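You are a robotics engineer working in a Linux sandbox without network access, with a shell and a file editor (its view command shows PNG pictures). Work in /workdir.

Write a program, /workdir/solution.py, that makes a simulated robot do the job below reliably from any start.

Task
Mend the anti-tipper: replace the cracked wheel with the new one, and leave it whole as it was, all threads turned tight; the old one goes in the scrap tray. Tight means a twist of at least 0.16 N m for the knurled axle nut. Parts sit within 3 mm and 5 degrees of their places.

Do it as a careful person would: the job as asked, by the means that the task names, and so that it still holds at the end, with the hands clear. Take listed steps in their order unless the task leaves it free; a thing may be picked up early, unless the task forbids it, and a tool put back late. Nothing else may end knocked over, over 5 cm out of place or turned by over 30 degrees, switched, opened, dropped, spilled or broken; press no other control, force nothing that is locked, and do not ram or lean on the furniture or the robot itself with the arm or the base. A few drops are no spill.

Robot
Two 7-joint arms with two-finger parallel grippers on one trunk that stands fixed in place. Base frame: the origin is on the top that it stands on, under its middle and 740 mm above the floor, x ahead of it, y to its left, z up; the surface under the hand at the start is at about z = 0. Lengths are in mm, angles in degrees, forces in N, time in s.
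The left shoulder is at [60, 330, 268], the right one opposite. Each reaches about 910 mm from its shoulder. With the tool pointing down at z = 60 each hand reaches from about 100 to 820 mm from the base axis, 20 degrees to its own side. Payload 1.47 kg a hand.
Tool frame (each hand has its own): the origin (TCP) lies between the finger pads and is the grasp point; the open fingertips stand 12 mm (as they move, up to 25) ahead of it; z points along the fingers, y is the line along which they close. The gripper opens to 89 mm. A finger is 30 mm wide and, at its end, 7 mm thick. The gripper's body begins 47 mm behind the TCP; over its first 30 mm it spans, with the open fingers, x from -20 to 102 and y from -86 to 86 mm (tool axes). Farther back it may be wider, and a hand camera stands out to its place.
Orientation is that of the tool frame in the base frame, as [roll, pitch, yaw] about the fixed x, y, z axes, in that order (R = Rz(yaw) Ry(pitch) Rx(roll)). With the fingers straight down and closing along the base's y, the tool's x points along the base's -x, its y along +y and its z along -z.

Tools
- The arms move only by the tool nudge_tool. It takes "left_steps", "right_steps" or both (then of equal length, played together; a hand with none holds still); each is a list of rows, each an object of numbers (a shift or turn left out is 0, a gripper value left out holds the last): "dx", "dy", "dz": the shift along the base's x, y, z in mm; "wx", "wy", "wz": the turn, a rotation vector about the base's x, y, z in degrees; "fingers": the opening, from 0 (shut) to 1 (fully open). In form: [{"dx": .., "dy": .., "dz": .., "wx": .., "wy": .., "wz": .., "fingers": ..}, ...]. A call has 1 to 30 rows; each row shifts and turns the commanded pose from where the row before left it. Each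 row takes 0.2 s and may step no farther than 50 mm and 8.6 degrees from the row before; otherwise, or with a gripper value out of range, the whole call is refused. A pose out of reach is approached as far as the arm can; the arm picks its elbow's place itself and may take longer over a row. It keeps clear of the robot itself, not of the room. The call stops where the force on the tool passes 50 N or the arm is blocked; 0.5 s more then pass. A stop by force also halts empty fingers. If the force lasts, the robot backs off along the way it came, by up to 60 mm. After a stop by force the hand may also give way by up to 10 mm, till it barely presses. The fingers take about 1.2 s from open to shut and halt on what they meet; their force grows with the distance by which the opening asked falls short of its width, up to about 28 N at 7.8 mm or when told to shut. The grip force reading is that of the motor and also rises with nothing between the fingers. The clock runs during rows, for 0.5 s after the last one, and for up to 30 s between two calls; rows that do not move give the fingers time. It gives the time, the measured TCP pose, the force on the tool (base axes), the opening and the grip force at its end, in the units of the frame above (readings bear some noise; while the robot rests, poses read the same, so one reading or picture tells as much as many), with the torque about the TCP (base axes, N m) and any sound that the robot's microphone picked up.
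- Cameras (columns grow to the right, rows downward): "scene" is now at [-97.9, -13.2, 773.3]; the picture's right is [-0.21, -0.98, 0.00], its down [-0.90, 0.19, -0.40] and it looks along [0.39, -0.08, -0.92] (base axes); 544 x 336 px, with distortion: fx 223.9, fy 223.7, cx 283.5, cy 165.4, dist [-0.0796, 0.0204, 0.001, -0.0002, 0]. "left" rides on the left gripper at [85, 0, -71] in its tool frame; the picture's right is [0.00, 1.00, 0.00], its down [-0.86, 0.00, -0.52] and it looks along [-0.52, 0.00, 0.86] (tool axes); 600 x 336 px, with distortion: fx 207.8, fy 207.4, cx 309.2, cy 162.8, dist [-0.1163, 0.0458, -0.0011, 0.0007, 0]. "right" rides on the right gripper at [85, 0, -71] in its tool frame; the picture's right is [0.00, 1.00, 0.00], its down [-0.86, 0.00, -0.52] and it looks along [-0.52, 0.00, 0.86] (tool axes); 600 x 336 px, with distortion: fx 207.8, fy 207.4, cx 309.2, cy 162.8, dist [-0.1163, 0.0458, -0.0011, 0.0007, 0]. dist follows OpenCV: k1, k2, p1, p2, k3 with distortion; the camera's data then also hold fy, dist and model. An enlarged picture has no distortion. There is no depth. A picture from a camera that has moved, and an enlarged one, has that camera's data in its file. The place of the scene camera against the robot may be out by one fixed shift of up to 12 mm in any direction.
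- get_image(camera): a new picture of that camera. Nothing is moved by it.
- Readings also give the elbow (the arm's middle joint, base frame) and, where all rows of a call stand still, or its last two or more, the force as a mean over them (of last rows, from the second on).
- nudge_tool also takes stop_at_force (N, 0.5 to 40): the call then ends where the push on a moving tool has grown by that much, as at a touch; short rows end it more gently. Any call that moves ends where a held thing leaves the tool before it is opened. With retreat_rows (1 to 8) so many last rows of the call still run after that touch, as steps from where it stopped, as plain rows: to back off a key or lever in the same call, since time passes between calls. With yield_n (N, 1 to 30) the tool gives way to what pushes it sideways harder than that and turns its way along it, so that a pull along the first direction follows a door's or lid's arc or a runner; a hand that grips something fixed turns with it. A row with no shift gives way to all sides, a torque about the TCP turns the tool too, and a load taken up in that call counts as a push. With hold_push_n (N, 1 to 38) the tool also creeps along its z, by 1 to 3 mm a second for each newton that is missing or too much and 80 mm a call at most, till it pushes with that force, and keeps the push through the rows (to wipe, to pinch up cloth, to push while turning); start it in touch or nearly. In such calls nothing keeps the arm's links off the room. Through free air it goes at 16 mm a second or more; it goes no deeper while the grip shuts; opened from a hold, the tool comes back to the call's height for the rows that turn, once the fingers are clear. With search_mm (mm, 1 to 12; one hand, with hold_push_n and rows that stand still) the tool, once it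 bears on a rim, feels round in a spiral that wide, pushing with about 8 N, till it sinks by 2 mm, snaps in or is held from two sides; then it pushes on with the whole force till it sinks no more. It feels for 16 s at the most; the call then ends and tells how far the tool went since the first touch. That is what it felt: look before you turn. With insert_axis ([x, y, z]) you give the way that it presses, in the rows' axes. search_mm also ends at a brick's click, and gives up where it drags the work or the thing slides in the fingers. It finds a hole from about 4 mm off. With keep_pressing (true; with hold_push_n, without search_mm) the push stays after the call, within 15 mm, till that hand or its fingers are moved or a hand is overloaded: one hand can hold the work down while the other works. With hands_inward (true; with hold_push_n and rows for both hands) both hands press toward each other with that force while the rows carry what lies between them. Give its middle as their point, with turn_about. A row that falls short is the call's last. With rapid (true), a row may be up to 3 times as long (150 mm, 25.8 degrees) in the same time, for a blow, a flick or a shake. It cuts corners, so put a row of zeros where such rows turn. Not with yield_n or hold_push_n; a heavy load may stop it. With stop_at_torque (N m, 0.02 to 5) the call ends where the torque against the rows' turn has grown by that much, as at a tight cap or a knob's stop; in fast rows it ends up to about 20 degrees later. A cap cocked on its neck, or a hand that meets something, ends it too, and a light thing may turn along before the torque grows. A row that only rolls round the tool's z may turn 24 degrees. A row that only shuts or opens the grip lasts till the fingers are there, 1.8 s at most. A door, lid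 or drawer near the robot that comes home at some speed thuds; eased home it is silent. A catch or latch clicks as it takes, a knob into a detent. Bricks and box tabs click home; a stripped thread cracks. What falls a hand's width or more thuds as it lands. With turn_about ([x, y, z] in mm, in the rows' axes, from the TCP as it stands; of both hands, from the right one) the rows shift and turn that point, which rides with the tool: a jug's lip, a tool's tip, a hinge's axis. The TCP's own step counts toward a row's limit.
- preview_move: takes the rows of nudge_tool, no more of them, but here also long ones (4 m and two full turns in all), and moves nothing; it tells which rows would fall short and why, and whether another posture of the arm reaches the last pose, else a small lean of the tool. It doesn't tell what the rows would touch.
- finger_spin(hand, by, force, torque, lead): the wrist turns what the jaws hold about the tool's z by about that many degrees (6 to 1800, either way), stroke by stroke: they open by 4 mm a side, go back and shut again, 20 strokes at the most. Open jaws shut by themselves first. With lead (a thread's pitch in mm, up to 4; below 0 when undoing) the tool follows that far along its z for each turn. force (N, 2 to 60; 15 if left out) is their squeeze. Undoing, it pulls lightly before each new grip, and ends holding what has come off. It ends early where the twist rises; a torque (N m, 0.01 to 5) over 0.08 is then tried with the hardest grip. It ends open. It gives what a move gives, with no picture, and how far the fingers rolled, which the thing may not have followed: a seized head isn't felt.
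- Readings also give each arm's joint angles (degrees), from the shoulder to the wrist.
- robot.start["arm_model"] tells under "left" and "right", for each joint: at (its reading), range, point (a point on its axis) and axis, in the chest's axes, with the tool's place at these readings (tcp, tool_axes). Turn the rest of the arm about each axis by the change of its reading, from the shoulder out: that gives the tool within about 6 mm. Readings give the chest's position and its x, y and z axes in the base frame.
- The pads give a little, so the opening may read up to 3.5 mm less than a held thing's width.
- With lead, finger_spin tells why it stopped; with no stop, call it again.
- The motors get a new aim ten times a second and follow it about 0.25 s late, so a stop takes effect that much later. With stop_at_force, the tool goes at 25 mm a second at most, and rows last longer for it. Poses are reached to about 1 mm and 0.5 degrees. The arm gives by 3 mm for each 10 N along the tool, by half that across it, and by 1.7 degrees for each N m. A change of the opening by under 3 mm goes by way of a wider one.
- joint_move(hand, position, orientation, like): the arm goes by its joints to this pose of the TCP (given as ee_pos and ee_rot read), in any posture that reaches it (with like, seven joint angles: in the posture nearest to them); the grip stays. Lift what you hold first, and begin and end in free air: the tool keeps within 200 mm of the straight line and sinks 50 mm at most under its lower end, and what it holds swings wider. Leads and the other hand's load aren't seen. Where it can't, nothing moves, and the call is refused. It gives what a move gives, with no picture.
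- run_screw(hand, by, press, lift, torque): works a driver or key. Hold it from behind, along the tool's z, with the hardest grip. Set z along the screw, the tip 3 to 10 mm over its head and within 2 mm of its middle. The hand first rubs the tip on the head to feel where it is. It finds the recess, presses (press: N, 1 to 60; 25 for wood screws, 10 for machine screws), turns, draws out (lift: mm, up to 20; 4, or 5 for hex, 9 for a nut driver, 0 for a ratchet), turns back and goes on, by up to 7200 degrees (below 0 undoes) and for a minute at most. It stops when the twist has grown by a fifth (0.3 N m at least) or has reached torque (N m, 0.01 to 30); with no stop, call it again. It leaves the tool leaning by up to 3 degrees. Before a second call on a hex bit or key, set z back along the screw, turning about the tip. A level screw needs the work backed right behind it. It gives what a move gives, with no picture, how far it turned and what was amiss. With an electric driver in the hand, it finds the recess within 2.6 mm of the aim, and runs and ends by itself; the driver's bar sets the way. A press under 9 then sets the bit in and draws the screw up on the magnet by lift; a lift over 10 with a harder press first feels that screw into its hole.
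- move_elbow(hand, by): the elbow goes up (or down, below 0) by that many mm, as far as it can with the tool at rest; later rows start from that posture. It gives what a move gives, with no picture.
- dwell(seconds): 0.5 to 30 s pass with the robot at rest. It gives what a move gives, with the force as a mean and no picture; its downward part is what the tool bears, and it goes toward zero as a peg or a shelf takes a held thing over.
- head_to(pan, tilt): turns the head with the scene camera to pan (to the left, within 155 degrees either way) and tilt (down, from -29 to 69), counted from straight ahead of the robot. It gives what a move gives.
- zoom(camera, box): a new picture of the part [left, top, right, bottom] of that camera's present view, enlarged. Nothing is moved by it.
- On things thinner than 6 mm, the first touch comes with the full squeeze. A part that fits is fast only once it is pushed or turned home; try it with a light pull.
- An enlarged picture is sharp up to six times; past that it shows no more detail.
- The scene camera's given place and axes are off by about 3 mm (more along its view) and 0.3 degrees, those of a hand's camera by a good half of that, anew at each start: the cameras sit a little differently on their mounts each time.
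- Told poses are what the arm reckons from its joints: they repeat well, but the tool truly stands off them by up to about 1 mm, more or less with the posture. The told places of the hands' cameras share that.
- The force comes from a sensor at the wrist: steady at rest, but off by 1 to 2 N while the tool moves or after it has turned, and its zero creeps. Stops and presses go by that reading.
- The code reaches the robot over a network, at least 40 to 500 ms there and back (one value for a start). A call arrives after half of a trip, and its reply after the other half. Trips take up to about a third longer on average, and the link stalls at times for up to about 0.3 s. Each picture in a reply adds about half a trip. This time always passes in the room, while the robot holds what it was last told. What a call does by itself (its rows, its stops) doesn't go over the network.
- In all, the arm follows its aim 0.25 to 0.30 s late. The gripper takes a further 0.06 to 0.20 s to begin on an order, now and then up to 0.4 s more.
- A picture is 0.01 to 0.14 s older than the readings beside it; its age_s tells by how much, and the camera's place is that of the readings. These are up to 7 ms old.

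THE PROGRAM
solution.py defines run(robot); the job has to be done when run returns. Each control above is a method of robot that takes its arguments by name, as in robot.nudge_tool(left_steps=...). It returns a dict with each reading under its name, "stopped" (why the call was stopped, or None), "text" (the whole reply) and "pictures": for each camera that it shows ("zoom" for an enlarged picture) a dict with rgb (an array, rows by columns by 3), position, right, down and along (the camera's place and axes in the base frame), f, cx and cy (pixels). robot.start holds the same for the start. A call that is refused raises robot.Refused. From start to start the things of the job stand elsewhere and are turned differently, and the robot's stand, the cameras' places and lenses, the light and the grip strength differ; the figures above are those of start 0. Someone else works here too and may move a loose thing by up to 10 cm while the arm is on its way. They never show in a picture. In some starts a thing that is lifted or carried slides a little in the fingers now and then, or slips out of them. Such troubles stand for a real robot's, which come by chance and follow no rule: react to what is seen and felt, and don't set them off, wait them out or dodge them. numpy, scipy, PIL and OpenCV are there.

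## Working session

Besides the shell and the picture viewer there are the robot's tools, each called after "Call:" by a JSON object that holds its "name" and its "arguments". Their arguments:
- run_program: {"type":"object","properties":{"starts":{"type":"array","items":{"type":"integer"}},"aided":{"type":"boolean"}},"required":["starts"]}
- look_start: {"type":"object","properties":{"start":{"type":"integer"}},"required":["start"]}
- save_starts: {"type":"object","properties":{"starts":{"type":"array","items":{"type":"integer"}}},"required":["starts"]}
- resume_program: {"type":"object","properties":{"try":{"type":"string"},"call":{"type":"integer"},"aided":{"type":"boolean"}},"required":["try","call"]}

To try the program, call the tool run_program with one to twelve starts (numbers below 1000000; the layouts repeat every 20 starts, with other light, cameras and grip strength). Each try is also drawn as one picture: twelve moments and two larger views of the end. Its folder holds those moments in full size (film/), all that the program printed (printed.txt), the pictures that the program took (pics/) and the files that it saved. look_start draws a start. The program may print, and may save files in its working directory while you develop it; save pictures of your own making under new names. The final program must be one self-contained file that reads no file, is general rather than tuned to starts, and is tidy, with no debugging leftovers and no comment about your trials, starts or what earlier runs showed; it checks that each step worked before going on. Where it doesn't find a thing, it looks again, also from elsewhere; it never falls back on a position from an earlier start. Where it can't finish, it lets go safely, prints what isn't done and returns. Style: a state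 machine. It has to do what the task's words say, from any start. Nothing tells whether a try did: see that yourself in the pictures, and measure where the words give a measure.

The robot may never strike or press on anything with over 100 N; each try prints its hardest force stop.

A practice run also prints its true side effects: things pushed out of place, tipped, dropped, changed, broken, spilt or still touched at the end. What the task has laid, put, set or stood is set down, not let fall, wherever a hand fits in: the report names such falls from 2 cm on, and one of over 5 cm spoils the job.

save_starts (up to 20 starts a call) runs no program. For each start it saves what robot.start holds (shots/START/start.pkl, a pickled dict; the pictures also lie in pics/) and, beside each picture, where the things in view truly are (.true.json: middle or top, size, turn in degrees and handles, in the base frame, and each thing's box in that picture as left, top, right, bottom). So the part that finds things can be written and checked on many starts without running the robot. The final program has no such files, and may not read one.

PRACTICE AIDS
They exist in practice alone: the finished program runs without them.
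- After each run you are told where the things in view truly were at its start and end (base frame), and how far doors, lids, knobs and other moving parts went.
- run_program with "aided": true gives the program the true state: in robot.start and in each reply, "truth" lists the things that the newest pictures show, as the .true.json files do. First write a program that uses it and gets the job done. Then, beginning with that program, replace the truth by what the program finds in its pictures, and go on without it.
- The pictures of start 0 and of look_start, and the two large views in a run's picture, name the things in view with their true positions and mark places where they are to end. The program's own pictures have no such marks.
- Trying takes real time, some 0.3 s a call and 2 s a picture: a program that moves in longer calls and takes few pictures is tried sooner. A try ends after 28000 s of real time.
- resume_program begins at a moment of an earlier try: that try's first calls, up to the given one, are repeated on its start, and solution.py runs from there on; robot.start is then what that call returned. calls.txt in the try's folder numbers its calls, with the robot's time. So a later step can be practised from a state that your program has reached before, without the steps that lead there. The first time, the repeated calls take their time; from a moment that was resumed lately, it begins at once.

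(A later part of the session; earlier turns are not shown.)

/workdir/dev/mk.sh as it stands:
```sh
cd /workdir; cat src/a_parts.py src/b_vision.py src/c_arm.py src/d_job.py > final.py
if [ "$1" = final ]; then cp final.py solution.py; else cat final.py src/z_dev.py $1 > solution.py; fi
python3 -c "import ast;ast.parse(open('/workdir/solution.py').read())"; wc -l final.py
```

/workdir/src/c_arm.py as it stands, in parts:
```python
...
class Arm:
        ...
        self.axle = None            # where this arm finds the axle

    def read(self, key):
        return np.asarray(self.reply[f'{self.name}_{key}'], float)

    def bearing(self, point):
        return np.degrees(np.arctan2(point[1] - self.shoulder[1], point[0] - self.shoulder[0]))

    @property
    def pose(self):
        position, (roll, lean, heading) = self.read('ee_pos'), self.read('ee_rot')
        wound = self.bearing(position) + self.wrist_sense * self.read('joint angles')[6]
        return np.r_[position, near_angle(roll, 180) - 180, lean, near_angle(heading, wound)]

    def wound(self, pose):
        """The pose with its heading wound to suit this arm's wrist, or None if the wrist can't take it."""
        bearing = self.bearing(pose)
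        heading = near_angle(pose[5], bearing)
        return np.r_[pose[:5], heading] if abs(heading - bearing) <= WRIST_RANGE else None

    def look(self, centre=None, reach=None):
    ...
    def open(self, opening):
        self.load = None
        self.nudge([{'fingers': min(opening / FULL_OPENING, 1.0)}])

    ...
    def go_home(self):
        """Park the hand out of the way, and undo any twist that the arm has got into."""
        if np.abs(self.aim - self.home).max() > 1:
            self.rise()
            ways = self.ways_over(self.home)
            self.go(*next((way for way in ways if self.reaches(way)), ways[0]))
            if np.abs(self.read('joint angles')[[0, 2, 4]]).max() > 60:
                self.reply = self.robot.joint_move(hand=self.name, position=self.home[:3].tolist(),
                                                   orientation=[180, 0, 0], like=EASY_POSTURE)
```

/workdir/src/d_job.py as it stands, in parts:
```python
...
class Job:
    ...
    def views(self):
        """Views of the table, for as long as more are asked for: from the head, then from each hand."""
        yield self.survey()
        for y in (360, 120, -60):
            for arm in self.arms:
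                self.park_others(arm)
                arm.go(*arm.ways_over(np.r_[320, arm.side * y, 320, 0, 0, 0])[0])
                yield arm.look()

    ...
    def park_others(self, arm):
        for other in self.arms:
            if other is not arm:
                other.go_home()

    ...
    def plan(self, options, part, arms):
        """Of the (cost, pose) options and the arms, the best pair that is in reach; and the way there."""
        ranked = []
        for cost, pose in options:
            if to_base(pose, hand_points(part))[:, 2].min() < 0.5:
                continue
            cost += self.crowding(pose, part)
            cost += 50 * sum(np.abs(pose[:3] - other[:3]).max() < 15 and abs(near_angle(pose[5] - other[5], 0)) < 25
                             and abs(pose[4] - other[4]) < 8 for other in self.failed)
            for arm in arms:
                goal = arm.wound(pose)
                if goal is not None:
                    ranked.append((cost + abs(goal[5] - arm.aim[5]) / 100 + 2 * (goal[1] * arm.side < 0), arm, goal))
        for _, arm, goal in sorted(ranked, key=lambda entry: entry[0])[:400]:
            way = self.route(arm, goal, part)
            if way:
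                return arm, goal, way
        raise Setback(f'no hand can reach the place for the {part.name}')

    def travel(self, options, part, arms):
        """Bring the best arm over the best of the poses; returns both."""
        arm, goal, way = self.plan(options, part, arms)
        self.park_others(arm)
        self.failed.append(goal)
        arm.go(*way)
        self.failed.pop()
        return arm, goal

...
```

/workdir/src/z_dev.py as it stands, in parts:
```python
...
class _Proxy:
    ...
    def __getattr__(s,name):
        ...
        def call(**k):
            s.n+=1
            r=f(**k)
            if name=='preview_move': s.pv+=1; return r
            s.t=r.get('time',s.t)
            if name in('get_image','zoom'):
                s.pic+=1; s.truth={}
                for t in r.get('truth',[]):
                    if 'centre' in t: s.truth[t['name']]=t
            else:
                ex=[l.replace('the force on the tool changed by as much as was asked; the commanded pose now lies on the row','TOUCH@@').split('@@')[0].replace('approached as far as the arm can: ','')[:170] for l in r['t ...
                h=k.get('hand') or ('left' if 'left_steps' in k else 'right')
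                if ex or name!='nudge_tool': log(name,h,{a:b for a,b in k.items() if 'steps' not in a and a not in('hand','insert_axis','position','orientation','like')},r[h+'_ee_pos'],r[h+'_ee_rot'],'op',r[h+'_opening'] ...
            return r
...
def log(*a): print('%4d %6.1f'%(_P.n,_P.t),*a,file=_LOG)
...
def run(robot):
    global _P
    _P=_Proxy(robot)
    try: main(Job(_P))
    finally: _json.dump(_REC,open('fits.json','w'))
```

Call:
{"name": "run_program", "arguments": {"starts": [2,4,10,17], "aided": true}}

```text
start 2: the program crashed; ended at 33 s after 24 calls; force stops 0; side effects: none; picture: runs/026_start2/film.png
truly, at the start (base frame, mm): new wheel middle [237.0, -29.0, 11.0], turned -54.0 degrees; knurled axle nut middle [250.0, -100.0, 74.0], turned -90.0 degrees; axle cap middle [250.0, -100.0, 89.0], turned -90.0 degrees; cracked wheel middle [250.0, -100.0, 55.0], turned -90.0 degrees; scrap tray top [147.0, 138.0, 4.0], turned -65.0 degrees; marker pen middle [435.0, -490.0, 9.0], turned -82.0 degrees; masking tape middle [540.0, -440.0, 13.0], turned -90.0 degrees; wheel leaflet middle [529.0, -95.0, 133.0], turned -93.0 degrees; angle bracket middle [435.0, 220.0, 30.0], turned -65.0 degrees; safety goggles middle [540.0, 230.0, 37.0], turned -96.0 degrees; nail brush middle [430.0, -640.0, 17.0], turned -100.0 degrees; tape measure middle [670.0, -430.0, 33.0], turned -70.0 degrees; spring clamp middle [552.0, -609.0, 12.0], turned -85.0 degrees; scrap tray middle [147.0, 138.0, 15.0], turned -65.0 degrees; sanding block middle [430.0, 370.0, 15.0], turned -78.0 degrees
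truly, at the end (base frame, mm): new wheel middle [237.0, -29.0, 11.0], turned -54.0 degrees; knurled axle nut middle [250.0, -100.0, 74.0], turned -90.0 degrees; axle cap middle [250.0, -100.0, 89.0], turned -90.0 degrees; cracked wheel middle [250.0, -100.0, 55.0], turned -90.0 degrees; scrap tray top [147.0, 138.0, 4.0], turned -65.0 degrees; wheel leaflet middle [529.0, -95.0, 133.0], turned -93.0 degrees; scrap tray middle [147.0, 138.0, 15.0], turned -65.0 degrees; marker pen middle [435.0, -490.0, 9.0], turned -82.0 degrees; angle bracket middle [435.0, 220.0, 30.0], turned -65.0 degrees; masking tape middle [540.0, -440.0, 13.0], turned -90.0 degrees; safety goggles middle [540.0, 230.0, 37.0], turned -96.0 degrees
Traceback (most recent call last):
  File "solution.py", line 1245, in run
    try: main(Job(_P))
         ~~~~^^^^^^^^^
  File "solution.py", line 1277, in main
    job.find_work()
    ~~~~~~~~~~~~~^^
  File "solution.py", line 1218, in g
    r=f(s,*a,**k)
  File "solution.py", line 1017, in find_work
    self.calibrate(arm)
    ~~~~~~~~~~~~~~^^^^^
  File "solution.py", line 1218, in g
    r=f(s,*a,**k)
  File "solution.py", line 769, in calibrate
    self.travel(options, CAP, [arm])
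    ~~~~~~~~~~~^^^^^^^^^^^^^^^^^^^^^
  File "solution.py", line 827, in travel
    arm, goal, way = self.plan(options, part, arms)
                     ~~~~~~~~~^^^^^^^^^^^^^^^^^^^^^
  File "solution.py", line 1218, in g
    r=f(s,*a,**k)
  File "solution.py", line 823, in plan
    raise Setback(f'no hand can reach the place for the {part.name}')
<run_path>.Setback: no hand can reach the place for the axle cap

start 4: the program crashed; ended at 29 s after 20 calls; force stops 0; side effects: none; picture: runs/026_start4/film.png
truly, at the start (base frame, mm): new wheel middle [79.0, 227.0, 11.0], turned 95.0 degrees; knurled axle nut middle [150.0, 50.0, 74.0], turned -90.0 degrees; axle cap middle [150.0, 50.0, 89.0], turned -90.0 degrees; cracked wheel middle [150.0, 50.0, 55.0], turned -90.0 degrees; scrap tray top [219.0, 83.0, 4.0], turned 109.0 degrees; wheel leaflet middle [445.0, 5.0, 133.0], turned -92.0 degrees; safety goggles middle [440.0, 380.0, 37.0], turned -96.0 degrees; angle bracket middle [335.0, 370.0, 30.0], turned -65.0 degrees; scrap tray middle [219.0, 83.0, 15.0], turned 109.0 degrees; masking tape middle [440.0, -290.0, 13.0], turned -90.0 degrees; glue bottle middle [430.0, 550.0, 88.0], turned -80.0 degrees; box of wood screws middle [565.0, 370.0, 26.0], turned -85.0 degrees; sanding block middle [330.0, 520.0, 15.0], turned -78.0 degrees; tape measure middle [570.0, -280.0, 33.0], turned -70.0 degrees; marker pen middle [335.0, -340.0, 9.0], turned -82.0 degrees; duct tape middle [550.0, 530.0, 24.0], turned -90.0 degrees
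truly, at the end (base frame, mm): new wheel middle [79.0, 227.0, 11.0], turned 95.0 degrees; knurled axle nut middle [150.0, 50.0, 74.0], turned -90.0 degrees; axle cap middle [150.0, 50.0, 89.0], turned -90.0 degrees; cracked wheel middle [150.0, 50.0, 55.0], turned -90.0 degrees; scrap tray top [219.0, 83.0, 4.0], turned 109.0 degrees; scrap tray middle [219.0, 83.0, 15.0], turned 109.0 degrees; wheel leaflet middle [445.0, 5.0, 133.0], turned -92.0 degrees; marker pen middle [335.0, -340.0, 9.0], turned -82.0 degrees; nail brush middle [330.0, -490.0, 17.0], turned -100.0 degrees; masking tape middle [440.0, -290.0, 13.0], turned -90.0 degrees; spring clamp middle [452.0, -459.0, 12.0], turned -85.0 degrees; angle bracket middle [335.0, 370.0, 30.0], turned -65.0 degrees; oil can middle [550.0, -459.0, 93.0], turned -75.0 degrees; tape measure middle [570.0, -280.0, 33.0], turned -70.0 degrees; safety goggles middle [440.0, 380.0, 37.0], turned -96.0 degrees
Traceback (most recent call last):
  File "solution.py", line 1245, in run
    try: main(Job(_P))
         ~~~~^^^^^^^^^
  File "solution.py", line 1277, in main
    job.find_work()
    ~~~~~~~~~~~~~^^
  File "solution.py", line 1218, in g
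    r=f(s,*a,**k)
  File "solution.py", line 1017, in find_work
    self.calibrate(arm)
    ~~~~~~~~~~~~~~^^^^^
  File "solution.py", line 1218, in g
    r=f(s,*a,**k)
  File "solution.py", line 769, in calibrate
    self.travel(options, CAP, [arm])
    ~~~~~~~~~~~^^^^^^^^^^^^^^^^^^^^^
  File "solution.py", line 827, in travel
    arm, goal, way = self.plan(options, part, arms)
                     ~~~~~~~~~^^^^^^^^^^^^^^^^^^^^^
  File "solution.py", line 1218, in g
    r=f(s,*a,**k)
  File "solution.py", line 823, in plan
    raise Setback(f'no hand can reach the place for the {part.name}')
<run_path>.Setback: no hand can reach the place for the axle cap

start 10: the program crashed; ended at 32 s after 22 calls; force stops 0; side effects: none; picture: runs/026_start10/film.png
truly, at the start (base frame, mm): new wheel middle [119.0, 0.0, 11.0], turned 27.0 degrees; knurled axle nut middle [150.0, -100.0, 74.0], turned -90.0 degrees; axle cap middle [150.0, -100.0, 89.0], turned -90.0 degrees; cracked wheel middle [150.0, -100.0, 55.0], turned -90.0 degrees; scrap tray top [85.0, 162.0, 4.0], turned -109.0 degrees; wheel leaflet middle [436.0, -152.0, 133.0], turned -87.0 degrees; marker pen middle [335.0, -490.0, 9.0], turned -82.0 degrees; masking tape middle [440.0, -440.0, 13.0], turned -90.0 degrees; spring clamp middle [452.0, -609.0, 12.0], turned -85.0 degrees; nail brush middle [330.0, -640.0, 17.0], turned -100.0 degrees; oil can middle [550.0, -609.0, 93.0], turned -75.0 degrees; tape measure middle [570.0, -430.0, 33.0], turned -70.0 degrees; safety goggles middle [440.0, 230.0, 37.0], turned -96.0 degrees; box of wood screws middle [565.0, 220.0, 26.0], turned -85.0 degrees; angle bracket middle [335.0, 220.0, 30.0], turned -65.0 degrees
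truly, at the end (base frame, mm): new wheel middle [119.0, 0.0, 11.0], turned 27.0 degrees; knurled axle nut middle [150.0, -100.0, 74.0], turned -90.0 degrees; axle cap middle [150.0, -100.0, 89.0], turned -90.0 degrees; cracked wheel middle [150.0, -100.0, 55.0], turned -90.0 degrees; scrap tray top [85.0, 162.0, 4.0], turned -109.0 degrees; wheel leaflet middle [436.0, -152.0, 133.0], turned -87.0 degrees; scrap tray middle [85.0, 162.0, 15.0], turned -109.0 degrees; marker pen middle [335.0, -490.0, 9.0], turned -82.0 degrees; masking tape middle [440.0, -440.0, 13.0], turned -90.0 degrees; angle bracket middle [335.0, 220.0, 30.0], turned -65.0 degrees; tape measure middle [570.0, -430.0, 33.0], turned -70.0 degrees; nail brush middle [330.0, -640.0, 17.0], turned -100.0 degrees; safety goggles middle [440.0, 230.0, 37.0], turned -96.0 degrees; spring clamp middle [452.0, -609.0, 12.0], turned -85.0 degrees
Traceback (most recent call last):
  File "solution.py", line 1245, in run
    try: main(Job(_P))
         ~~~~^^^^^^^^^
  File "solution.py", line 1277, in main
    job.find_work()
    ~~~~~~~~~~~~~^^
  File "solution.py", line 1218, in g
    r=f(s,*a,**k)
  File "solution.py", line 1017, in find_work
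    self.calibrate(arm)
    ~~~~~~~~~~~~~~^^^^^
  File "solution.py", line 1218, in g
    r=f(s,*a,**k)
  File "solution.py", line 769, in calibrate
    self.travel(options, CAP, [arm])
    ~~~~~~~~~~~^^^^^^^^^^^^^^^^^^^^^
  File "solution.py", line 827, in travel
    arm, goal, way = self.plan(options, part, arms)
                     ~~~~~~~~~^^^^^^^^^^^^^^^^^^^^^
  File "solution.py", line 1218, in g
    r=f(s,*a,**k)
  File "solution.py", line 823, in plan
    raise Setback(f'no hand can reach the place for the {part.name}')
<run_path>.Setback: no hand can reach the place for the axle cap

start 17: the program crashed; ended at 29 s after 22 calls; force stops 0; side effects: none; picture: runs/026_start17/film.png
truly, at the start (base frame, mm): new wheel middle [331.0, -54.0, 11.0], turned 78.0 degrees; knurled axle nut middle [200.0, -50.0, 74.0], turned -90.0 degrees; axle cap middle [200.0, -50.0, 89.0], turned -90.0 degrees; cracked wheel middle [200.0, -50.0, 55.0], turned -90.0 degrees; scrap tray top [105.0, 166.0, 4.0], turned -82.0 degrees; wheel leaflet middle [494.0, -90.0, 133.0], turned -94.0 degrees; masking tape middle [490.0, -390.0, 13.0], turned -90.0 degrees; marker pen middle [385.0, -440.0, 9.0], turned -82.0 degrees; tape measure middle [620.0, -380.0, 33.0], turned -70.0 degrees; nail brush middle [380.0, -590.0, 17.0], turned -100.0 degrees; spring clamp middle [502.0, -559.0, 12.0], turned -85.0 degrees; angle bracket middle [385.0, 270.0, 30.0], turned -65.0 degrees; safety goggles middle [490.0, 280.0, 37.0], turned -96.0 degrees; scrap tray middle [105.0, 166.0, 15.0], turned -82.0 degrees
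truly, at the end (base frame, mm): new wheel middle [331.0, -54.0, 11.0], turned 78.0 degrees; knurled axle nut middle [200.0, -50.0, 74.0], turned -90.0 degrees; axle cap middle [200.0, -50.0, 89.0], turned -90.0 degrees; cracked wheel middle [200.0, -50.0, 55.0], turned -90.0 degrees; scrap tray top [105.0, 166.0, 4.0], turned -82.0 degrees; scrap tray middle [105.0, 166.0, 15.0], turned -82.0 degrees; wheel leaflet middle [494.0, -90.0, 133.0], turned -94.0 degrees; marker pen middle [385.0, -440.0, 9.0], turned -82.0 degrees; masking tape middle [490.0, -390.0, 13.0], turned -90.0 degrees; angle bracket middle [385.0, 270.0, 30.0], turned -65.0 degrees; nail brush middle [380.0, -590.0, 17.0], turned -100.0 degrees; safety goggles middle [490.0, 280.0, 37.0], turned -96.0 degrees; spring clamp middle [502.0, -559.0, 12.0], turned -85.0 degrees
Traceback (most recent call last):
  File "solution.py", line 1245, in run
    try: main(Job(_P))
         ~~~~^^^^^^^^^
  File "solution.py", line 1277, in main
    job.find_work()
    ~~~~~~~~~~~~~^^
  File "solution.py", line 1218, in g
    r=f(s,*a,**k)
  File "solution.py", line 1017, in find_work
    self.calibrate(arm)
    ~~~~~~~~~~~~~~^^^^^
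  File "solution.py", line 1218, in g
    r=f(s,*a,**k)
  File "solution.py", line 769, in calibrate
    self.travel(options, CAP, [arm])
    ~~~~~~~~~~~^^^^^^^^^^^^^^^^^^^^^
  File "solution.py", line 827, in travel
    arm, goal, way = self.plan(options, part, arms)
                     ~~~~~~~~~^^^^^^^^^^^^^^^^^^^^^
  File "solution.py", line 1218, in g
    r=f(s,*a,**k)
  File "solution.py", line 823, in plan
    raise Setback(f'no hand can reach the place for the {part.name}')
<run_path>.Setback: no hand can reach the place for the axle cap
```

```bash
cd /workdir && python3 - <<'E'
p='src/d_job.py'; s=open(p).read()
s=s.replace('''                    ranked.append((cost + abs(goal[5] - arm.aim[5]) / 100 + 2 * (goal[1] * arm.side < 0), arm, goal))
        for _, arm, goal in sorted(ranked, key=lambda entry: entry[0])[:400]:
''','''                    effort = abs(goal[5] - arm.aim[5]) / 100 + 2 * (goal[1] * arm.side < 0) + 3 * arm.is_home
                    ranked.append((cost + effort, arm, goal))
        for _, arm, goal in sorted(ranked, key=lambda entry: entry[0])[:400]:
            self.park_others(arm)
''')
s=s.replace('''        self.park_others(arm)
        self.failed.append(goal)
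''','''        self.failed.append(goal)
''')
open(p,'w').write(s)
p='src/c_arm.py'; s=open(p).read()
s=s.replace('''    def wound(self, pose):''','''    @property
    def is_home(self):
        return np.abs(self.aim - self.home).max() < 1

    def wound(self, pose):''')
s=s.replace("if np.abs(self.aim - self.home).max() > 1:","if not self.is_home:")
open(p,'w').write(s)
p='src/z_dev.py'; s=open(p).read()
s=s.replace("    finally: _json","    except Exception as e: log(_tb.format_exc()); print('CRASH',repr(e))\n    finally: _json")
open(p,'w').write(s)
E
sh dev/mk.sh dev/p2.py; grep -c . runs/026_start2/log.txt; tail -8 runs/026_start2/log.txt | cut -c1-200
```

```text
1170 final.py
10
   7   12.3    survey tray (array([152., 138.]), 114) ([147.0, 138.0], -65.0)
   9   12.3    survey tray (array([152., 138.]), 114) ([147.0, 138.0], -65.0) ('new whee', [241.0, -28.0], (4, 0))
  10   12.3    plan axle cap left [250. -98. 140.   0.   0. -90.]  previews 3 clear 69
  14   23.8    stack cracked wheel [ 250.8 -100.8   56.9] tilt 0.2 b -95 m 0.93 ERR [ 0.8 -0.8  1.9] true tilt 0
  15   23.8    plan axle cap left [250. -98. 140.   0.   0.  75.]  previews 1 clear 69
  18   30.0    stack cracked wheel [ 249.9 -100.9   56.3] tilt 0.3 b 65 m 0.89 ERR [-0.1 -0.9  1.3] true tilt 0
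  18   30.0    calibrated left [ 250.4 -100.9] [-0.1 -0.4 -1.6]
  24   30.0 SETBACK no hand can reach the place for the axle cap
```

Call:
{"name": "run_program", "arguments": {"starts": [2,4,10,17], "aided": true}}

```text
start 2: the program ran to its end; ended at 439 s after 305 calls; force stops 1, the hardest at 50 N; side effects: aw cap is still touched; picture: runs/027_start2/film.png
truly, at the start (base frame, mm): new wheel middle [237.0, -29.0, 11.0], turned -54.0 degrees; knurled axle nut middle [250.0, -100.0, 74.0], turned -90.0 degrees; axle cap middle [250.0, -100.0, 89.0], turned -90.0 degrees; cracked wheel middle [250.0, -100.0, 55.0], turned -90.0 degrees; scrap tray top [147.0, 138.0, 4.0], turned -65.0 degrees; marker pen middle [435.0, -490.0, 9.0], turned -82.0 degrees; masking tape middle [540.0, -440.0, 13.0], turned -90.0 degrees; wheel leaflet middle [529.0, -95.0, 133.0], turned -93.0 degrees; angle bracket middle [435.0, 220.0, 30.0], turned -65.0 degrees; safety goggles middle [540.0, 230.0, 37.0], turned -96.0 degrees; nail brush middle [430.0, -640.0, 17.0], turned -100.0 degrees; tape measure middle [670.0, -430.0, 33.0], turned -70.0 degrees; spring clamp middle [552.0, -609.0, 12.0], turned -85.0 degrees; scrap tray middle [147.0, 138.0, 15.0], turned -65.0 degrees; sanding block middle [430.0, 370.0, 15.0], turned -78.0 degrees
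truly, at the end (base frame, mm): new wheel middle [237.0, -29.0, 11.0], turned -54.0 degrees; knurled axle nut middle [250.0, -100.0, 74.0], turned -90.0 degrees; axle cap middle [309.0, -363.0, 331.0], turned 114.0 degrees; cracked wheel middle [250.0, -100.0, 55.0], turned -83.0 degrees; scrap tray top [147.0, 138.0, 4.0], turned -65.0 degrees; sanding block middle [430.0, 370.0, 15.0], turned -78.0 degrees; glue bottle middle [530.0, 400.0, 88.0], turned -80.0 degrees; angle bracket middle [435.0, 220.0, 30.0], turned -65.0 degrees; marker pen middle [435.0, -490.0, 9.0], turned -82.0 degrees; safety goggles middle [540.0, 230.0, 37.0], turned -96.0 degrees; masking tape middle [540.0, -440.0, 13.0], turned -90.0 degrees; scrap tray middle [147.0, 138.0, 15.0], turned -65.0 degrees; wheel leaflet middle [529.0, -95.0, 133.0], turned -93.0 degrees
CRASH Refused('it found no way there; nothing moved')

start 4: the program ran to its end; ended at 276 s after 267 calls; force stops 0; side effects: aw cap is still touched; picture: runs/027_start4/film.png
truly, at the start (base frame, mm): new wheel middle [79.0, 227.0, 11.0], turned 95.0 degrees; knurled axle nut middle [150.0, 50.0, 74.0], turned -90.0 degrees; axle cap middle [150.0, 50.0, 89.0], turned -90.0 degrees; cracked wheel middle [150.0, 50.0, 55.0], turned -90.0 degrees; scrap tray top [219.0, 83.0, 4.0], turned 109.0 degrees; wheel leaflet middle [445.0, 5.0, 133.0], turned -92.0 degrees; safety goggles middle [440.0, 380.0, 37.0], turned -96.0 degrees; angle bracket middle [335.0, 370.0, 30.0], turned -65.0 degrees; scrap tray middle [219.0, 83.0, 15.0], turned 109.0 degrees; masking tape middle [440.0, -290.0, 13.0], turned -90.0 degrees; glue bottle middle [430.0, 550.0, 88.0], turned -80.0 degrees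; box of wood screws middle [565.0, 370.0, 26.0], turned -85.0 degrees; sanding block middle [330.0, 520.0, 15.0], turned -78.0 degrees; tape measure middle [570.0, -280.0, 33.0], turned -70.0 degrees; marker pen middle [335.0, -340.0, 9.0], turned -82.0 degrees; duct tape middle [550.0, 530.0, 24.0], turned -90.0 degrees
truly, at the end (base frame, mm): new wheel middle [79.0, 227.0, 11.0], turned 95.0 degrees; knurled axle nut middle [150.0, 50.0, 74.0], turned -90.0 degrees; axle cap middle [303.0, -359.0, 330.0], turned -46.0 degrees; cracked wheel middle [150.0, 50.0, 55.0], turned -90.0 degrees; scrap tray top [220.0, 74.0, 4.0], turned 107.0 degrees; safety goggles middle [440.0, 380.0, 37.0], turned -96.0 degrees; angle bracket middle [335.0, 370.0, 30.0], turned -65.0 degrees; marker pen middle [335.0, -340.0, 9.0], turned -82.0 degrees; nail brush middle [330.0, -490.0, 17.0], turned -100.0 degrees; glue bottle middle [430.0, 550.0, 88.0], turned -80.0 degrees; masking tape middle [440.0, -290.0, 13.0], turned -90.0 degrees; sanding block middle [330.0, 520.0, 15.0], turned -78.0 degrees; spring clamp middle [452.0, -459.0, 12.0], turned -85.0 degrees; oil can middle [550.0, -459.0, 93.0], turned -75.0 degrees; tape measure middle [570.0, -280.0, 33.0], turned -70.0 degrees; box of wood screws middle [565.0, 370.0, 26.0], turned -85.0 degrees
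CRASH Refused('it found no way there; nothing moved')

start 10: the program ran to its end; ended at 1467 s after 2259 calls; force stops 0; side effects: none; picture: runs/027_start10/film.png
truly, at the start (base frame, mm): new wheel middle [119.0, 0.0, 11.0], turned 27.0 degrees; knurled axle nut middle [150.0, -100.0, 74.0], turned -90.0 degrees; axle cap middle [150.0, -100.0, 89.0], turned -90.0 degrees; cracked wheel middle [150.0, -100.0, 55.0], turned -90.0 degrees; scrap tray top [85.0, 162.0, 4.0], turned -109.0 degrees; wheel leaflet middle [436.0, -152.0, 133.0], turned -87.0 degrees; marker pen middle [335.0, -490.0, 9.0], turned -82.0 degrees; masking tape middle [440.0, -440.0, 13.0], turned -90.0 degrees; spring clamp middle [452.0, -609.0, 12.0], turned -85.0 degrees; nail brush middle [330.0, -640.0, 17.0], turned -100.0 degrees; oil can middle [550.0, -609.0, 93.0], turned -75.0 degrees; tape measure middle [570.0, -430.0, 33.0], turned -70.0 degrees; safety goggles middle [440.0, 230.0, 37.0], turned -96.0 degrees; box of wood screws middle [565.0, 220.0, 26.0], turned -85.0 degrees; angle bracket middle [335.0, 220.0, 30.0], turned -65.0 degrees
truly, at the end (base frame, mm): new wheel middle [119.0, 0.0, 11.0], turned 27.0 degrees; knurled axle nut middle [183.0, 54.0, 14.0], turned 165.0 degrees; axle cap middle [208.0, -20.0, 8.0], turned 175.0 degrees; cracked wheel middle [150.0, -100.0, 55.0], turned -90.0 degrees; scrap tray top [85.0, 162.0, 4.0], turned -109.0 degrees; glue bottle middle [430.0, 400.0, 88.0], turned -80.0 degrees; sanding block middle [330.0, 370.0, 15.0], turned -78.0 degrees; safety goggles middle [440.0, 230.0, 37.0], turned -96.0 degrees; angle bracket middle [335.0, 220.0, 30.0], turned -65.0 degrees; wheel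 leaflet middle [436.0, -152.0, 133.0], turned -87.0 degrees; marker pen middle [335.0, -490.0, 9.0], turned -82.0 degrees; masking tape middle [440.0, -440.0, 13.0], turned -90.0 degrees; duct tape middle [550.0, 380.0, 24.0], turned -90.0 degrees; tape measure middle [570.0, -430.0, 33.0], turned -70.0 degrees; nail brush middle [330.0, -640.0, 17.0], turned -100.0 degrees; spring clamp middle [452.0, -609.0, 12.0], turned -85.0 degrees

start 17: the program ran to its end; ended at 865 s after 508 calls; force stops 0; side effects: aw nut is still touched; picture: runs/027_start17/film.png
truly, at the start (base frame, mm): new wheel middle [331.0, -54.0, 11.0], turned 78.0 degrees; knurled axle nut middle [200.0, -50.0, 74.0], turned -90.0 degrees; axle cap middle [200.0, -50.0, 89.0], turned -90.0 degrees; cracked wheel middle [200.0, -50.0, 55.0], turned -90.0 degrees; scrap tray top [105.0, 166.0, 4.0], turned -82.0 degrees; wheel leaflet middle [494.0, -90.0, 133.0], turned -94.0 degrees; masking tape middle [490.0, -390.0, 13.0], turned -90.0 degrees; marker pen middle [385.0, -440.0, 9.0], turned -82.0 degrees; tape measure middle [620.0, -380.0, 33.0], turned -70.0 degrees; nail brush middle [380.0, -590.0, 17.0], turned -100.0 degrees; spring clamp middle [502.0, -559.0, 12.0], turned -85.0 degrees; angle bracket middle [385.0, 270.0, 30.0], turned -65.0 degrees; safety goggles middle [490.0, 280.0, 37.0], turned -96.0 degrees; scrap tray middle [105.0, 166.0, 15.0], turned -82.0 degrees
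truly, at the end (base frame, mm): new wheel middle [331.0, -54.0, 11.0], turned 78.0 degrees; knurled axle nut middle [178.0, 32.0, 136.0], turned -72.0 degrees; axle cap middle [245.0, 25.0, 8.0], turned -93.0 degrees; cracked wheel middle [200.0, -50.0, 55.0], turned -90.0 degrees; scrap tray top [105.0, 166.0, 4.0], turned -82.0 degrees; scrap tray middle [105.0, 166.0, 15.0], turned -82.0 degrees; angle bracket middle [385.0, 270.0, 30.0], turned -65.0 degrees; wheel leaflet middle [494.0, -90.0, 133.0], turned -94.0 degrees; marker pen middle [385.0, -440.0, 9.0], turned -82.0 degrees; safety goggles middle [490.0, 280.0, 37.0], turned -96.0 degrees; masking tape middle [490.0, -390.0, 13.0], turned -90.0 degrees; nail brush middle [380.0, -590.0, 17.0], turned -100.0 degrees; sanding block middle [380.0, 420.0, 15.0], turned -78.0 degrees; spring clamp middle [502.0, -559.0, 12.0], turned -85.0 degrees
```

```bash
cd /workdir && cat > dev/lg.sh <<'E'
# usage: lg.sh rundir from to [width]  (compact log)
awk -v a=${2:-0} -v b=${3:-99999} '$1>=a && $1<=b' $1/log.txt | grep -v "calibrated\|stack \|finger_spin\|heard: pop\|survey tray\|'stop_at_force': 3}.*TOUCH" | sed -E 's/ +/ /g; s/\[ /[/g; s/\. / /g; s/ \]/]/g; s/axle //; s/nudge_tool //; s/previews/pv/' | cut -c1-${4:-170}
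E
sh dev/lg.sh runs/027_start2 30 | head -70
```

```text
 30 47.4 > take_off_cap
 36 53.1 plan cap right [161 -57 27.7 0 0 45] pv 2 clear 12
 37 53.1 plan cap right [250.2 -100.5 109.4 0 0 0] pv 1 clear 41
 43 63.2 on axle cap [249.8 -100.1 88.3] tilt 0.3 b -17 m 0.94 ERR [-0.2 -0.1 -0.7] true tilt 0
 45 67.9 grip right cap [0 0 20.] 0.0 op 17.8 q [-14 -52 66 156 53 64 10.] elbow [-138 -229 466.]
 47 70.7 > set_aside right
 48 70.7 plan cap right [161 -57 27.7 0 0 45] pv 1 clear 12
 54 84.5 > pick_up cap
 60 88.4 plan cap right [165 -58 27.7 0 0 45] pv 2 clear 9
 65 97.2 rest cap [161.6 -56.6 7.7] tilt 0.0 b 0 m 1.00 ERR [0.6 -0.6 -0.3] true tilt 0
 66 97.2 plan cap right [161.6 -56.6 27.7 0 0 45] pv 1 clear 12
 70 101.0 rest cap [161.4 -56.4 7.7] tilt 0.0 b 0 m 1.00 ERR [0.4 -0.4 -0.3] true tilt 0
 74 106.9 rest cap [161.4 -56.1 7.6] tilt 0.0 b 0 m 0.95 ERR [0.4 -0.1 -0.4] true tilt 0
 77 112.1 grip right cap [-0 -0 20.] 0 op 17.8 q [-5 -40 87 160 65 45 -21.] elbow [-121 -261 494.]
 79 114.1 plan cap right [250.2 -100.5 109.4 0 0 45] pv 3 clear 41
 83 117.2 held cap [247.9 -102 117.2] tilt 1.1 b 27 m 0.92 ERR [-1.1 -2 -2.8] true tilt 0
 84 117.2 plan cap right [321.8 -57.4 54.7 0 -66 -60] pv 1 clear 17
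 88 131.4 TOPPLED
 88 131.4 > pick_up cap
 94 136.9 plan cap right [310.8 -109 29.8 0 -12 0] pv 2 clear 2
 99 145.0 rest cap [304.7 -107.2 8.8] tilt 92.1 b -37 m 1.00 ERR [-0.3 -0.2 -0.2] true tilt 88
 100 145.0 plan cap right [304.9 -107.4 29.6 0 -12 143.5] pv 1 clear -10
 104 152.1 rest cap [305.5 -106.9 8.8] tilt 84.5 b -35 m 0.82 ERR [0.5 0.1 -0.2] true tilt 88
 108 157.8 rest cap [304.9 -106.7 7.7] tilt 0.0 b 0 m 0.73 ERR [-0.1 0.3 -1.3] true tilt 88
 109 157.8 plan cap right [304.7 -106.7 29.8 0 -12 0] pv 2 clear -2
 114 166.2 rest cap [304.6 -107 8.8] tilt 91.7 b -36 m 0.98 ERR [-0.4 -0 -0.2] true tilt 88
 115 166.2 plan cap right [304.8 -107.1 29.6 0 -12 143.8] pv 1 clear -10
 119 173.2 rest cap [305.3 -106.5 8.7] tilt 84.2 b -36 m 0.85 ERR [0.3 0.5 -0.3] true tilt 88
 121 178.2 right {'stop_at_force': 6} [302.5, -106.3, 86.1] [179.8, -12.0, 144.0] op 32.5 ['stopped in row 13 (right hand): TOUCH']
 121 178.2 SETBACK the right hand was held up
 121 178.2 > recover
 122 179.4 > pick_up cap
 128 185.6 plan cap right [310.8 -109 29.8 0 -12 0] pv 3 clear 2
 133 193.9 rest cap [304.8 -107.3 8.8] tilt 92.3 b -37 m 0.98 ERR [-0.2 -0.3 -0.2] true tilt 88
 134 193.9 plan cap right [305 -107.4 29.6 0 -12 143.3] pv 1 clear -10
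 138 200.9 rest cap [305.2 -106.7 8.8] tilt 84.2 b -36 m 0.85 ERR [0.2 0.3 -0.2] true tilt 88
 142 206.7 rest cap [304.9 -106.8 7.7] tilt 0.0 b 0 m 0.74 ERR [-0.1 0.2 -1.3] true tilt 88
 143 206.7 plan cap right [304.7 -106.8 29.8 0 -12 0] pv 2 clear -2
 148 214.8 rest cap [304.7 -107.1 8.8] tilt 92.1 b -36 m 0.99 ERR [-0.3 -0.1 -0.2] true tilt 88
 149 214.8 plan cap right [304.9 -107.2 29.6 0 -12 143.7] pv 1 clear -10
 153 221.8 rest cap [305.1 -106.6 8.8] tilt 84.2 b -36 m 0.82 ERR [0.1 0.4 -0.2] true tilt 88
 157 227.7 rest cap [304.9 -106.6 7.7] tilt 0.0 b 0 m 0.74 ERR [-0.1 0.4 -1.3] true tilt 88
 158 227.7 plan cap right [304.6 -106.6 29.7 0 -12 0] pv 2 clear -2
 163 235.8 rest cap [304.9 -107.1 8.8] tilt 92.1 b -36 m 0.98 ERR [-0.1 -0.1 -0.2] true tilt 88
 163 235.8 SETBACK the cap keeps moving
 163 235.8 > recover
 163 235.8 > pick_up cap
 169 240.8 plan cap right [311.8 -109 29.8 0 -12 0] pv 2 clear 3
 174 248.7 rest cap [304.8 -107 8.8] tilt 92.1 b -37 m 0.99 ERR [-0.2 0 -0.2] true tilt 88
 175 248.7 plan cap right [305 -107.1 29.6 0 -12 143.2] pv 1 clear -10
 179 255.7 rest cap [305 -106.7 8.8] tilt 84.1 b -36 m 0.85 ERR [-0 0.3 -0.2] true tilt 88
 183 261.4 rest cap [304.8 -106.7 7.7] tilt 0.0 b 0 m 0.74 ERR [-0.2 0.3 -1.3] true tilt 88
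 184 261.4 plan cap right [304.6 -106.7 29.7 0 -12 0] pv 2 clear -2
 189 269.7 rest cap [304.7 -106.9 8.8] tilt 92.1 b -37 m 0.98 ERR [-0.3 0.1 -0.2] true tilt 88
 190 269.7 plan cap right [304.9 -107 29.6 0 -12 143.3] pv 1 clear -10
 194 276.7 rest cap [305.1 -106.5 8.8] tilt 84.1 b -35 m 0.84 ERR [0.1 0.5 -0.2] true tilt 88
 198 282.6 rest cap [304.7 -106.5 7.7] tilt 0.0 b 0 m 0.73 ERR [-0.3 0.5 -1.3] true tilt 88
 199 282.6 plan cap right [304.5 -106.5 29.7 0 -12 0] pv 2 clear -2
 204 290.8 rest cap [304.8 -107.1 8.8] tilt 92.0 b -36 m 1.00 ERR [-0.2 -0.1 -0.2] true tilt 88
 204 290.8 SETBACK the cap keeps moving
 204 290.8 > recover
 204 290.8 > pick_up cap
 210 295.7 plan cap right [311.8 -109 29.8 0 -12 0] pv 2 clear 3
 215 305.5 rest cap [304.8 -107 8.8] tilt 92.3 b -36 m 1.00 ERR [-0.2 0 -0.2] true tilt 88
 216 305.5 plan cap right [305 -107.1 29.5 0 -12 144.4] pv 1 clear -10
 220 312.5 rest cap [305.2 -106.8 8.8] tilt 84.3 b -35 m 0.81 ERR [0.2 0.2 -0.2] true tilt 88
 224 318.3 rest cap [304.8 -106.6 7.7] tilt 0.0 b 0 m 0.73 ERR [-0.2 0.4 -1.3] true tilt 88
 225 318.3 plan cap right [304.5 -106.6 29.7 0 -12 0] pv 2 clear -2
 230 326.7 rest cap [304.5 -106.9 8.8] tilt 92.0 b -36 m 0.99 ERR [-0.5 0.1 -0.2] true tilt 88
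 231 326.7 plan cap right [304.7 -107.1 29.6 0 -12 143.7] pv 1 clear -10
```

```bash
cd /workdir && sh dev/lg.sh runs/027_start2 262 400 220 | tail -32; grep -A30 Traceback runs/027_start2/log.txt | grep "solution.py" | tail -5
```

```text
 268 380.4 right {} [162.5, -88.9, 140.9] [-179.8, 35.2, 90.3] op 17.1 ['stops so far: 1, the hardest at 50 N']
 270 385.5 right {'stop_at_force': 6} [162.5, -89.0, 45.9] [-179.8, 35.2, 90.2] op 17.1 ['stops so far: 1, the hardest at 50 N']
 272 389.7 right {} [162.1, -88.0, 29.4] [-179.8, 35.1, 90.2] op 32.5 ['stops so far: 1, the hardest at 50 N']
 273 391.2 right {} [161.4, -88.3, 139.6] [-179.9, 34.9, 90.2] op 32.5 ['stops so far: 1, the hardest at 50 N']
 273 391.2 INVERTED
 273 391.2 > pick_up cap
 275 392.6 right {} [162.3, -88.8, 230.4] [-180.0, 34.8, 90.1] op 32.5 ['stops so far: 1, the hardest at 50 N']
 276 396.6 right {} [299.6, -361.2, 350.6] [179.9, -0.2, -0.2] op 32.5 ['stops so far: 1, the hardest at 50 N']
 279 396.6 plan cap right [166 -116 27.7 0 0 150] pv 2 clear 12
 280 404.6 right {} [164.8, -117.4, 230.6] [-180.0, -0.3, 149.8] op 32.5 ['stops so far: 1, the hardest at 50 N']
 281 405.8 right {} [164.6, -117.6, 139.8] [-179.9, -0.2, 149.8] op 32.5 ['stops so far: 1, the hardest at 50 N']
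 282 406.8 right {} [164.5, -117.5, 140.0] [179.9, -0.2, 149.8] op 32.5 ['stops so far: 1, the hardest at 50 N']
 284 406.8 rest cap [162.8 -114.9 8.8] tilt 91.5 b 87 m 0.95 ERR [-0.2 -0.9 -0.2] true tilt 88
 285 406.8 plan cap right [162.9 -114.1 31 0 24 86.7] pv 1 clear 5
 286 411.4 right {} [161.8, -114.5, 140.2] [179.7, 23.8, 86.3] op 32.5 ['stops so far: 1, the hardest at 50 N']
 287 412.3 right {} [161.7, -114.7, 140.1] [179.8, 23.8, 86.4] op 32.5 ['stops so far: 1, the hardest at 50 N']
 289 412.3 rest cap [162 -116 8.8] tilt 90.3 b 88 m 0.99 ERR [-1 -2 -0.2] true tilt 88
 291 418.1 right {'stop_at_force': 6} [159.9, -116.9, 58.5] [179.8, 23.9, 86.4] op 32.5 ['stops so far: 1, the hardest at 50 N']
 293 418.1 rest cap [162.1 -115.5 8.7] tilt 86.6 b 87 m 0.90 ERR [-0.9 -1.5 -0.3] true tilt 88
 295 421.5 right {'stop_at_force': 6} [159.6, -116.6, 30.8] [179.8, 23.8, 86.4] op 32.5 ['stops so far: 1, the hardest at 50 N']
 296 422.9 right {} [159.6, -116.6, 30.8] [179.8, 23.8, 86.4] op 17.1 ['stops so far: 1, the hardest at 50 N']
 296 422.9 grip right cap [8.3 -0 20.6] -63 op 17.1 q [44 -2 26 156 -8 49 -10.] elbow [70 -288 563.]
 297 424.9 right {} [159.9, -116.4, 139.6] [179.8, 23.8, 86.4] op 17.1 ['stops so far: 1, the hardest at 50 N']
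 297 424.9 > set_aside right
 298 424.9 plan cap right [155.7 -22.7 30.4 0 -45 75] pv 3 clear 10
 299 430.1 right {} [153.8, -23.8, 140.2] [-179.8, -45.2, 74.7] op 17.1 ['stops so far: 1, the hardest at 50 N']
 300 430.1 SETBACK the place for the cap is not bare
 300 430.1 > recover
 301 431.5 right {'stop_at_force': 20} [153.9, -24.1, 139.4] [-179.9, -45.1, 74.8] op 17.1 ['stops so far: 1, the hardest at 50 N']
 303 433.9 right {} [154.0, -24.2, 229.8] [-179.9, -45.1, 74.8] op 17.1 ['stops so far: 1, the hardest at 50 N']
 304 438.7 right {} [298.2, -362.8, 350.1] [-179.9, -0.1, -0.2] op 17.1 ['stops so far: 1, the hardest at 50 N']
 305 438.7 Traceback (most recent call last):
  File "solution.py", line 949, in fetch
  File "solution.py", line 1223, in g
  File "solution.py", line 708, in survey
  File "solution.py", line 666, in go_home
  File "solution.py", line 1185, in call
```

View /workdir/runs/027_start2/film.png

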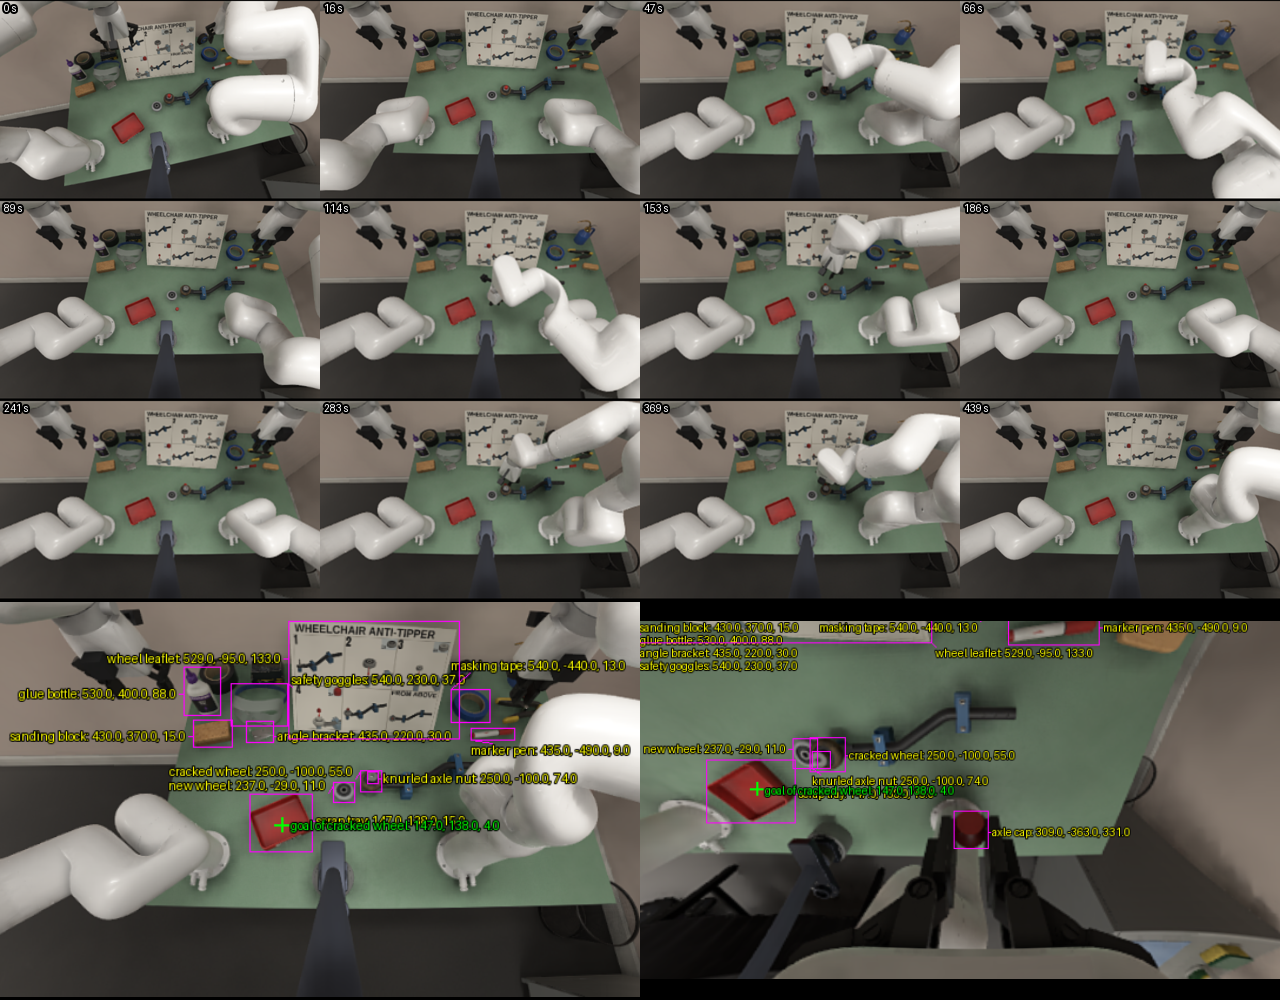

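```bash
cd /workdir && sed -i "s/'left joints allow','right joints allow'/'left joints allow','right joints allow','stops so far'/" src/z_dev.py; sed -i 's/grep -v "calibrated/grep -v "\\[.stops so far\\|calibrated/' dev/lg.sh; sh dev/lg.sh runs/027_start2 236 270 260; echo ---; sh dev/lg.sh runs/027_start4 80 400 200 | head -60
```

```text
 239 339.5 rest cap [305.1 -106.8 7.7] tilt 0.0 b 0 m 0.73 ERR [0.1 0.2 -1.3] true tilt 88
 240 339.5 plan cap right [304.8 -106.8 29.7 0 -12 0] pv 2 clear -2
 241 342.2 SETBACK the right hand was held up
 241 342.2 GAVE UP
 241 342.2 > pick_up cap
 248 349.7 plan cap right [311.8 -108.9 29.8 0 -12 -30] pv 2 clear -2
 253 357.8 rest cap [304.7 -107.1 8.8] tilt 92.6 b -34 m 0.99 ERR [-0.3 -0.1 -0.2] true tilt 88
 254 357.8 plan cap right [304.5 -107 29.4 0 -12 -34.5] pv 1 clear -4
 258 361.4 rest cap [304.5 -107.2 8.8] tilt 92.7 b -35 m 1.00 ERR [-0.5 -0.2 -0.2] true tilt 88
 262 367.3 rest cap [304.7 -107 8.7] tilt 93.1 b -37 m 0.96 ERR [-0.3 0 -0.3] true tilt 88
 265 372.4 grip right cap [-4 -0 20.2] 75 op 17.1 q [-16 -2 61 158 -26 23 104.] elbow [87 -290 562.]
 266 374.4 > set_aside right
 267 374.4 plan cap right [161 -87.1 31.2 0 35 90] pv 3 clear 6
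---
 88 65.0 plan cap left [197 213 27.7 0 0 15] pv 27 clear 17
 94 83.9 > pick_up cap
 98 89.7 joint_move left {} [300.0, 360.5, 349.7] [179.8, 0.1, 0.1] op 32.9 []
 101 89.7 plan cap left [200 212 27.7 0 0 0] pv 2 clear 20
 106 97.1 rest cap [197 213.5 7.7] tilt 0.0 b 0 m 1.00 ERR [-1 -0.5 -0.3] true tilt 0
 107 97.1 plan cap left [197 213.5 27.7 0 0 0] pv 1 clear 23
 111 100.1 rest cap [197.1 213.3 7.7] tilt 0.0 b 0 m 1.00 ERR [-0.9 -0.7 -0.3] true tilt 0
 115 106.1 rest cap [197.1 213.2 7.6] tilt 0.0 b 0 m 0.98 ERR [-0.9 -0.8 -0.4] true tilt 0
 118 111.0 grip left cap [0 -0 20.] 0 op 17.2 q [83 -69 -78 181 -78 68 84.] elbow [76 603 385.]
 120 112.9 plan cap left [149.3 49.6 109.4 0 0 60] pv 3 clear 3
 124 116.4 held cap [147.9 46.8 116.9] tilt 0.7 b 59 m 0.96 ERR [-2.1 -3.2 -3.1] true tilt 0
 125 116.4 plan cap left [242.3 220.8 54.7 0 -66 30] via pv 1 clear 16
 131 130.8 TOPPLED
 131 130.8 > pick_up cap
 135 139.1 joint_move left {} [300.5, 360.1, 349.4] [-180.0, 0.1, 0.0] op 32.4 []
 138 139.1 plan cap left [196 191 27.7 0 0 0] pv 2 clear 8
 143 147.2 rest cap [194.5 193.2 7.7] tilt 0.0 b 0 m 1.00 ERR [-0.5 -0.8 -0.3] true tilt 0
 144 147.2 plan cap left [194.5 193.2 27.7 0 0 0] pv 1 clear 11
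 148 150.3 rest cap [194.7 193.1 7.7] tilt 0.0 b 0 m 1.00 ERR [-0.3 -0.9 -0.3] true tilt 0
 152 157.2 rest cap [195 192.9 7.6] tilt 0.0 b 0 m 0.99 ERR [-0 -1.1 -0.4] true tilt 0
 155 161.9 grip left cap [0 -0 20.] 0 op 17.6 q [93 -64 -78 178 -77 65 91.] elbow [123 587 405.]
 157 163.8 plan cap left [149.3 49.6 109.4 0 0 60] pv 3 clear 3
 161 168.0 held cap [148.2 48.1 117.4] tilt 1.7 b 58 m 0.95 ERR [-1.8 -2.9 -2.6] true tilt 0
 162 168.0 plan cap left [235.3 221.9 55 0 -65 30] via pv 1 clear 18
 168 181.7 TOPPLED
 168 181.7 > pick_up cap
 172 189.3 joint_move left {} [300.2, 359.6, 350.3] [-180.0, 0.1, 0.0] op 32.9 []
 175 189.3 plan cap left [208 173 27.7 0 0 -75] pv 2 clear 4
 180 197.7 rest cap [205.5 173.7 8.8] tilt 86.0 b 83 m 0.73 ERR [-0.5 -1.3 -0.2] true tilt 90
 181 197.7 plan cap left [205.1 170.4 30.9 0 -35 83] pv 1 clear 2
 185 205.5 rest cap [205.5 174 8.8] tilt 92.6 b 88 m 0.95 ERR [-0.5 -1 -0.2] true tilt 90
 189 210.7 rest cap [205.3 173.7 8.8] tilt 93.9 b 86 m 0.98 ERR [-0.7 -1.3 -0.2] true tilt 90
 192 215.1 grip left cap [-10 -0 20.] 51 op 17.6 q [-24 -35 97 156 20 55 130.] elbow [-77 213 505.]
 193 216.9 > set_aside left
 194 216.9 plan cap left [169 204.8 31.2 0 35 30] pv 3 clear 10
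 200 231.5 INVERTED
 200 231.5 > pick_up cap
 240 235.1 plan cap right [163 196 27.7 0 0 0] pv 36 clear 22
 245 250.1 rest cap [156.9 196.9 7.7] tilt 0.0 b 0 m 0.90 ERR [-3.1 -0.1 -0.3] true tilt 180
 246 250.1 plan cap right [156.9 196.9 27.7 0 0 0] pv 1 clear 16
 250 253.2 rest cap [156.7 196.7 7.7] tilt 0.0 b 0 m 0.93 ERR [-3.3 -0.3 -0.3] true tilt 180
 254 258.6 rest cap [155.9 196.7 7.7] tilt 0.0 b 0 m 0.92 ERR [-4.1 -0.3 -0.3] true tilt 180
 257 263.2 grip right cap [0 -0 20.] 0 op 17.6 q [-54 -43 129 110 45 49 50.] elbow [-38 -123 459.]
 259 265.1 plan cap right [149.3 49.6 109.4 0 0 60] pv 3 clear 3
 263 268.5 held cap [149.6 49.5 120.4] tilt 3.7 b 55 m 0.85 ERR [-2.4 -2.5 0.4] true tilt 180
 263 268.5 > take_off_cap
 267 276.1 Traceback (most recent call last):
```

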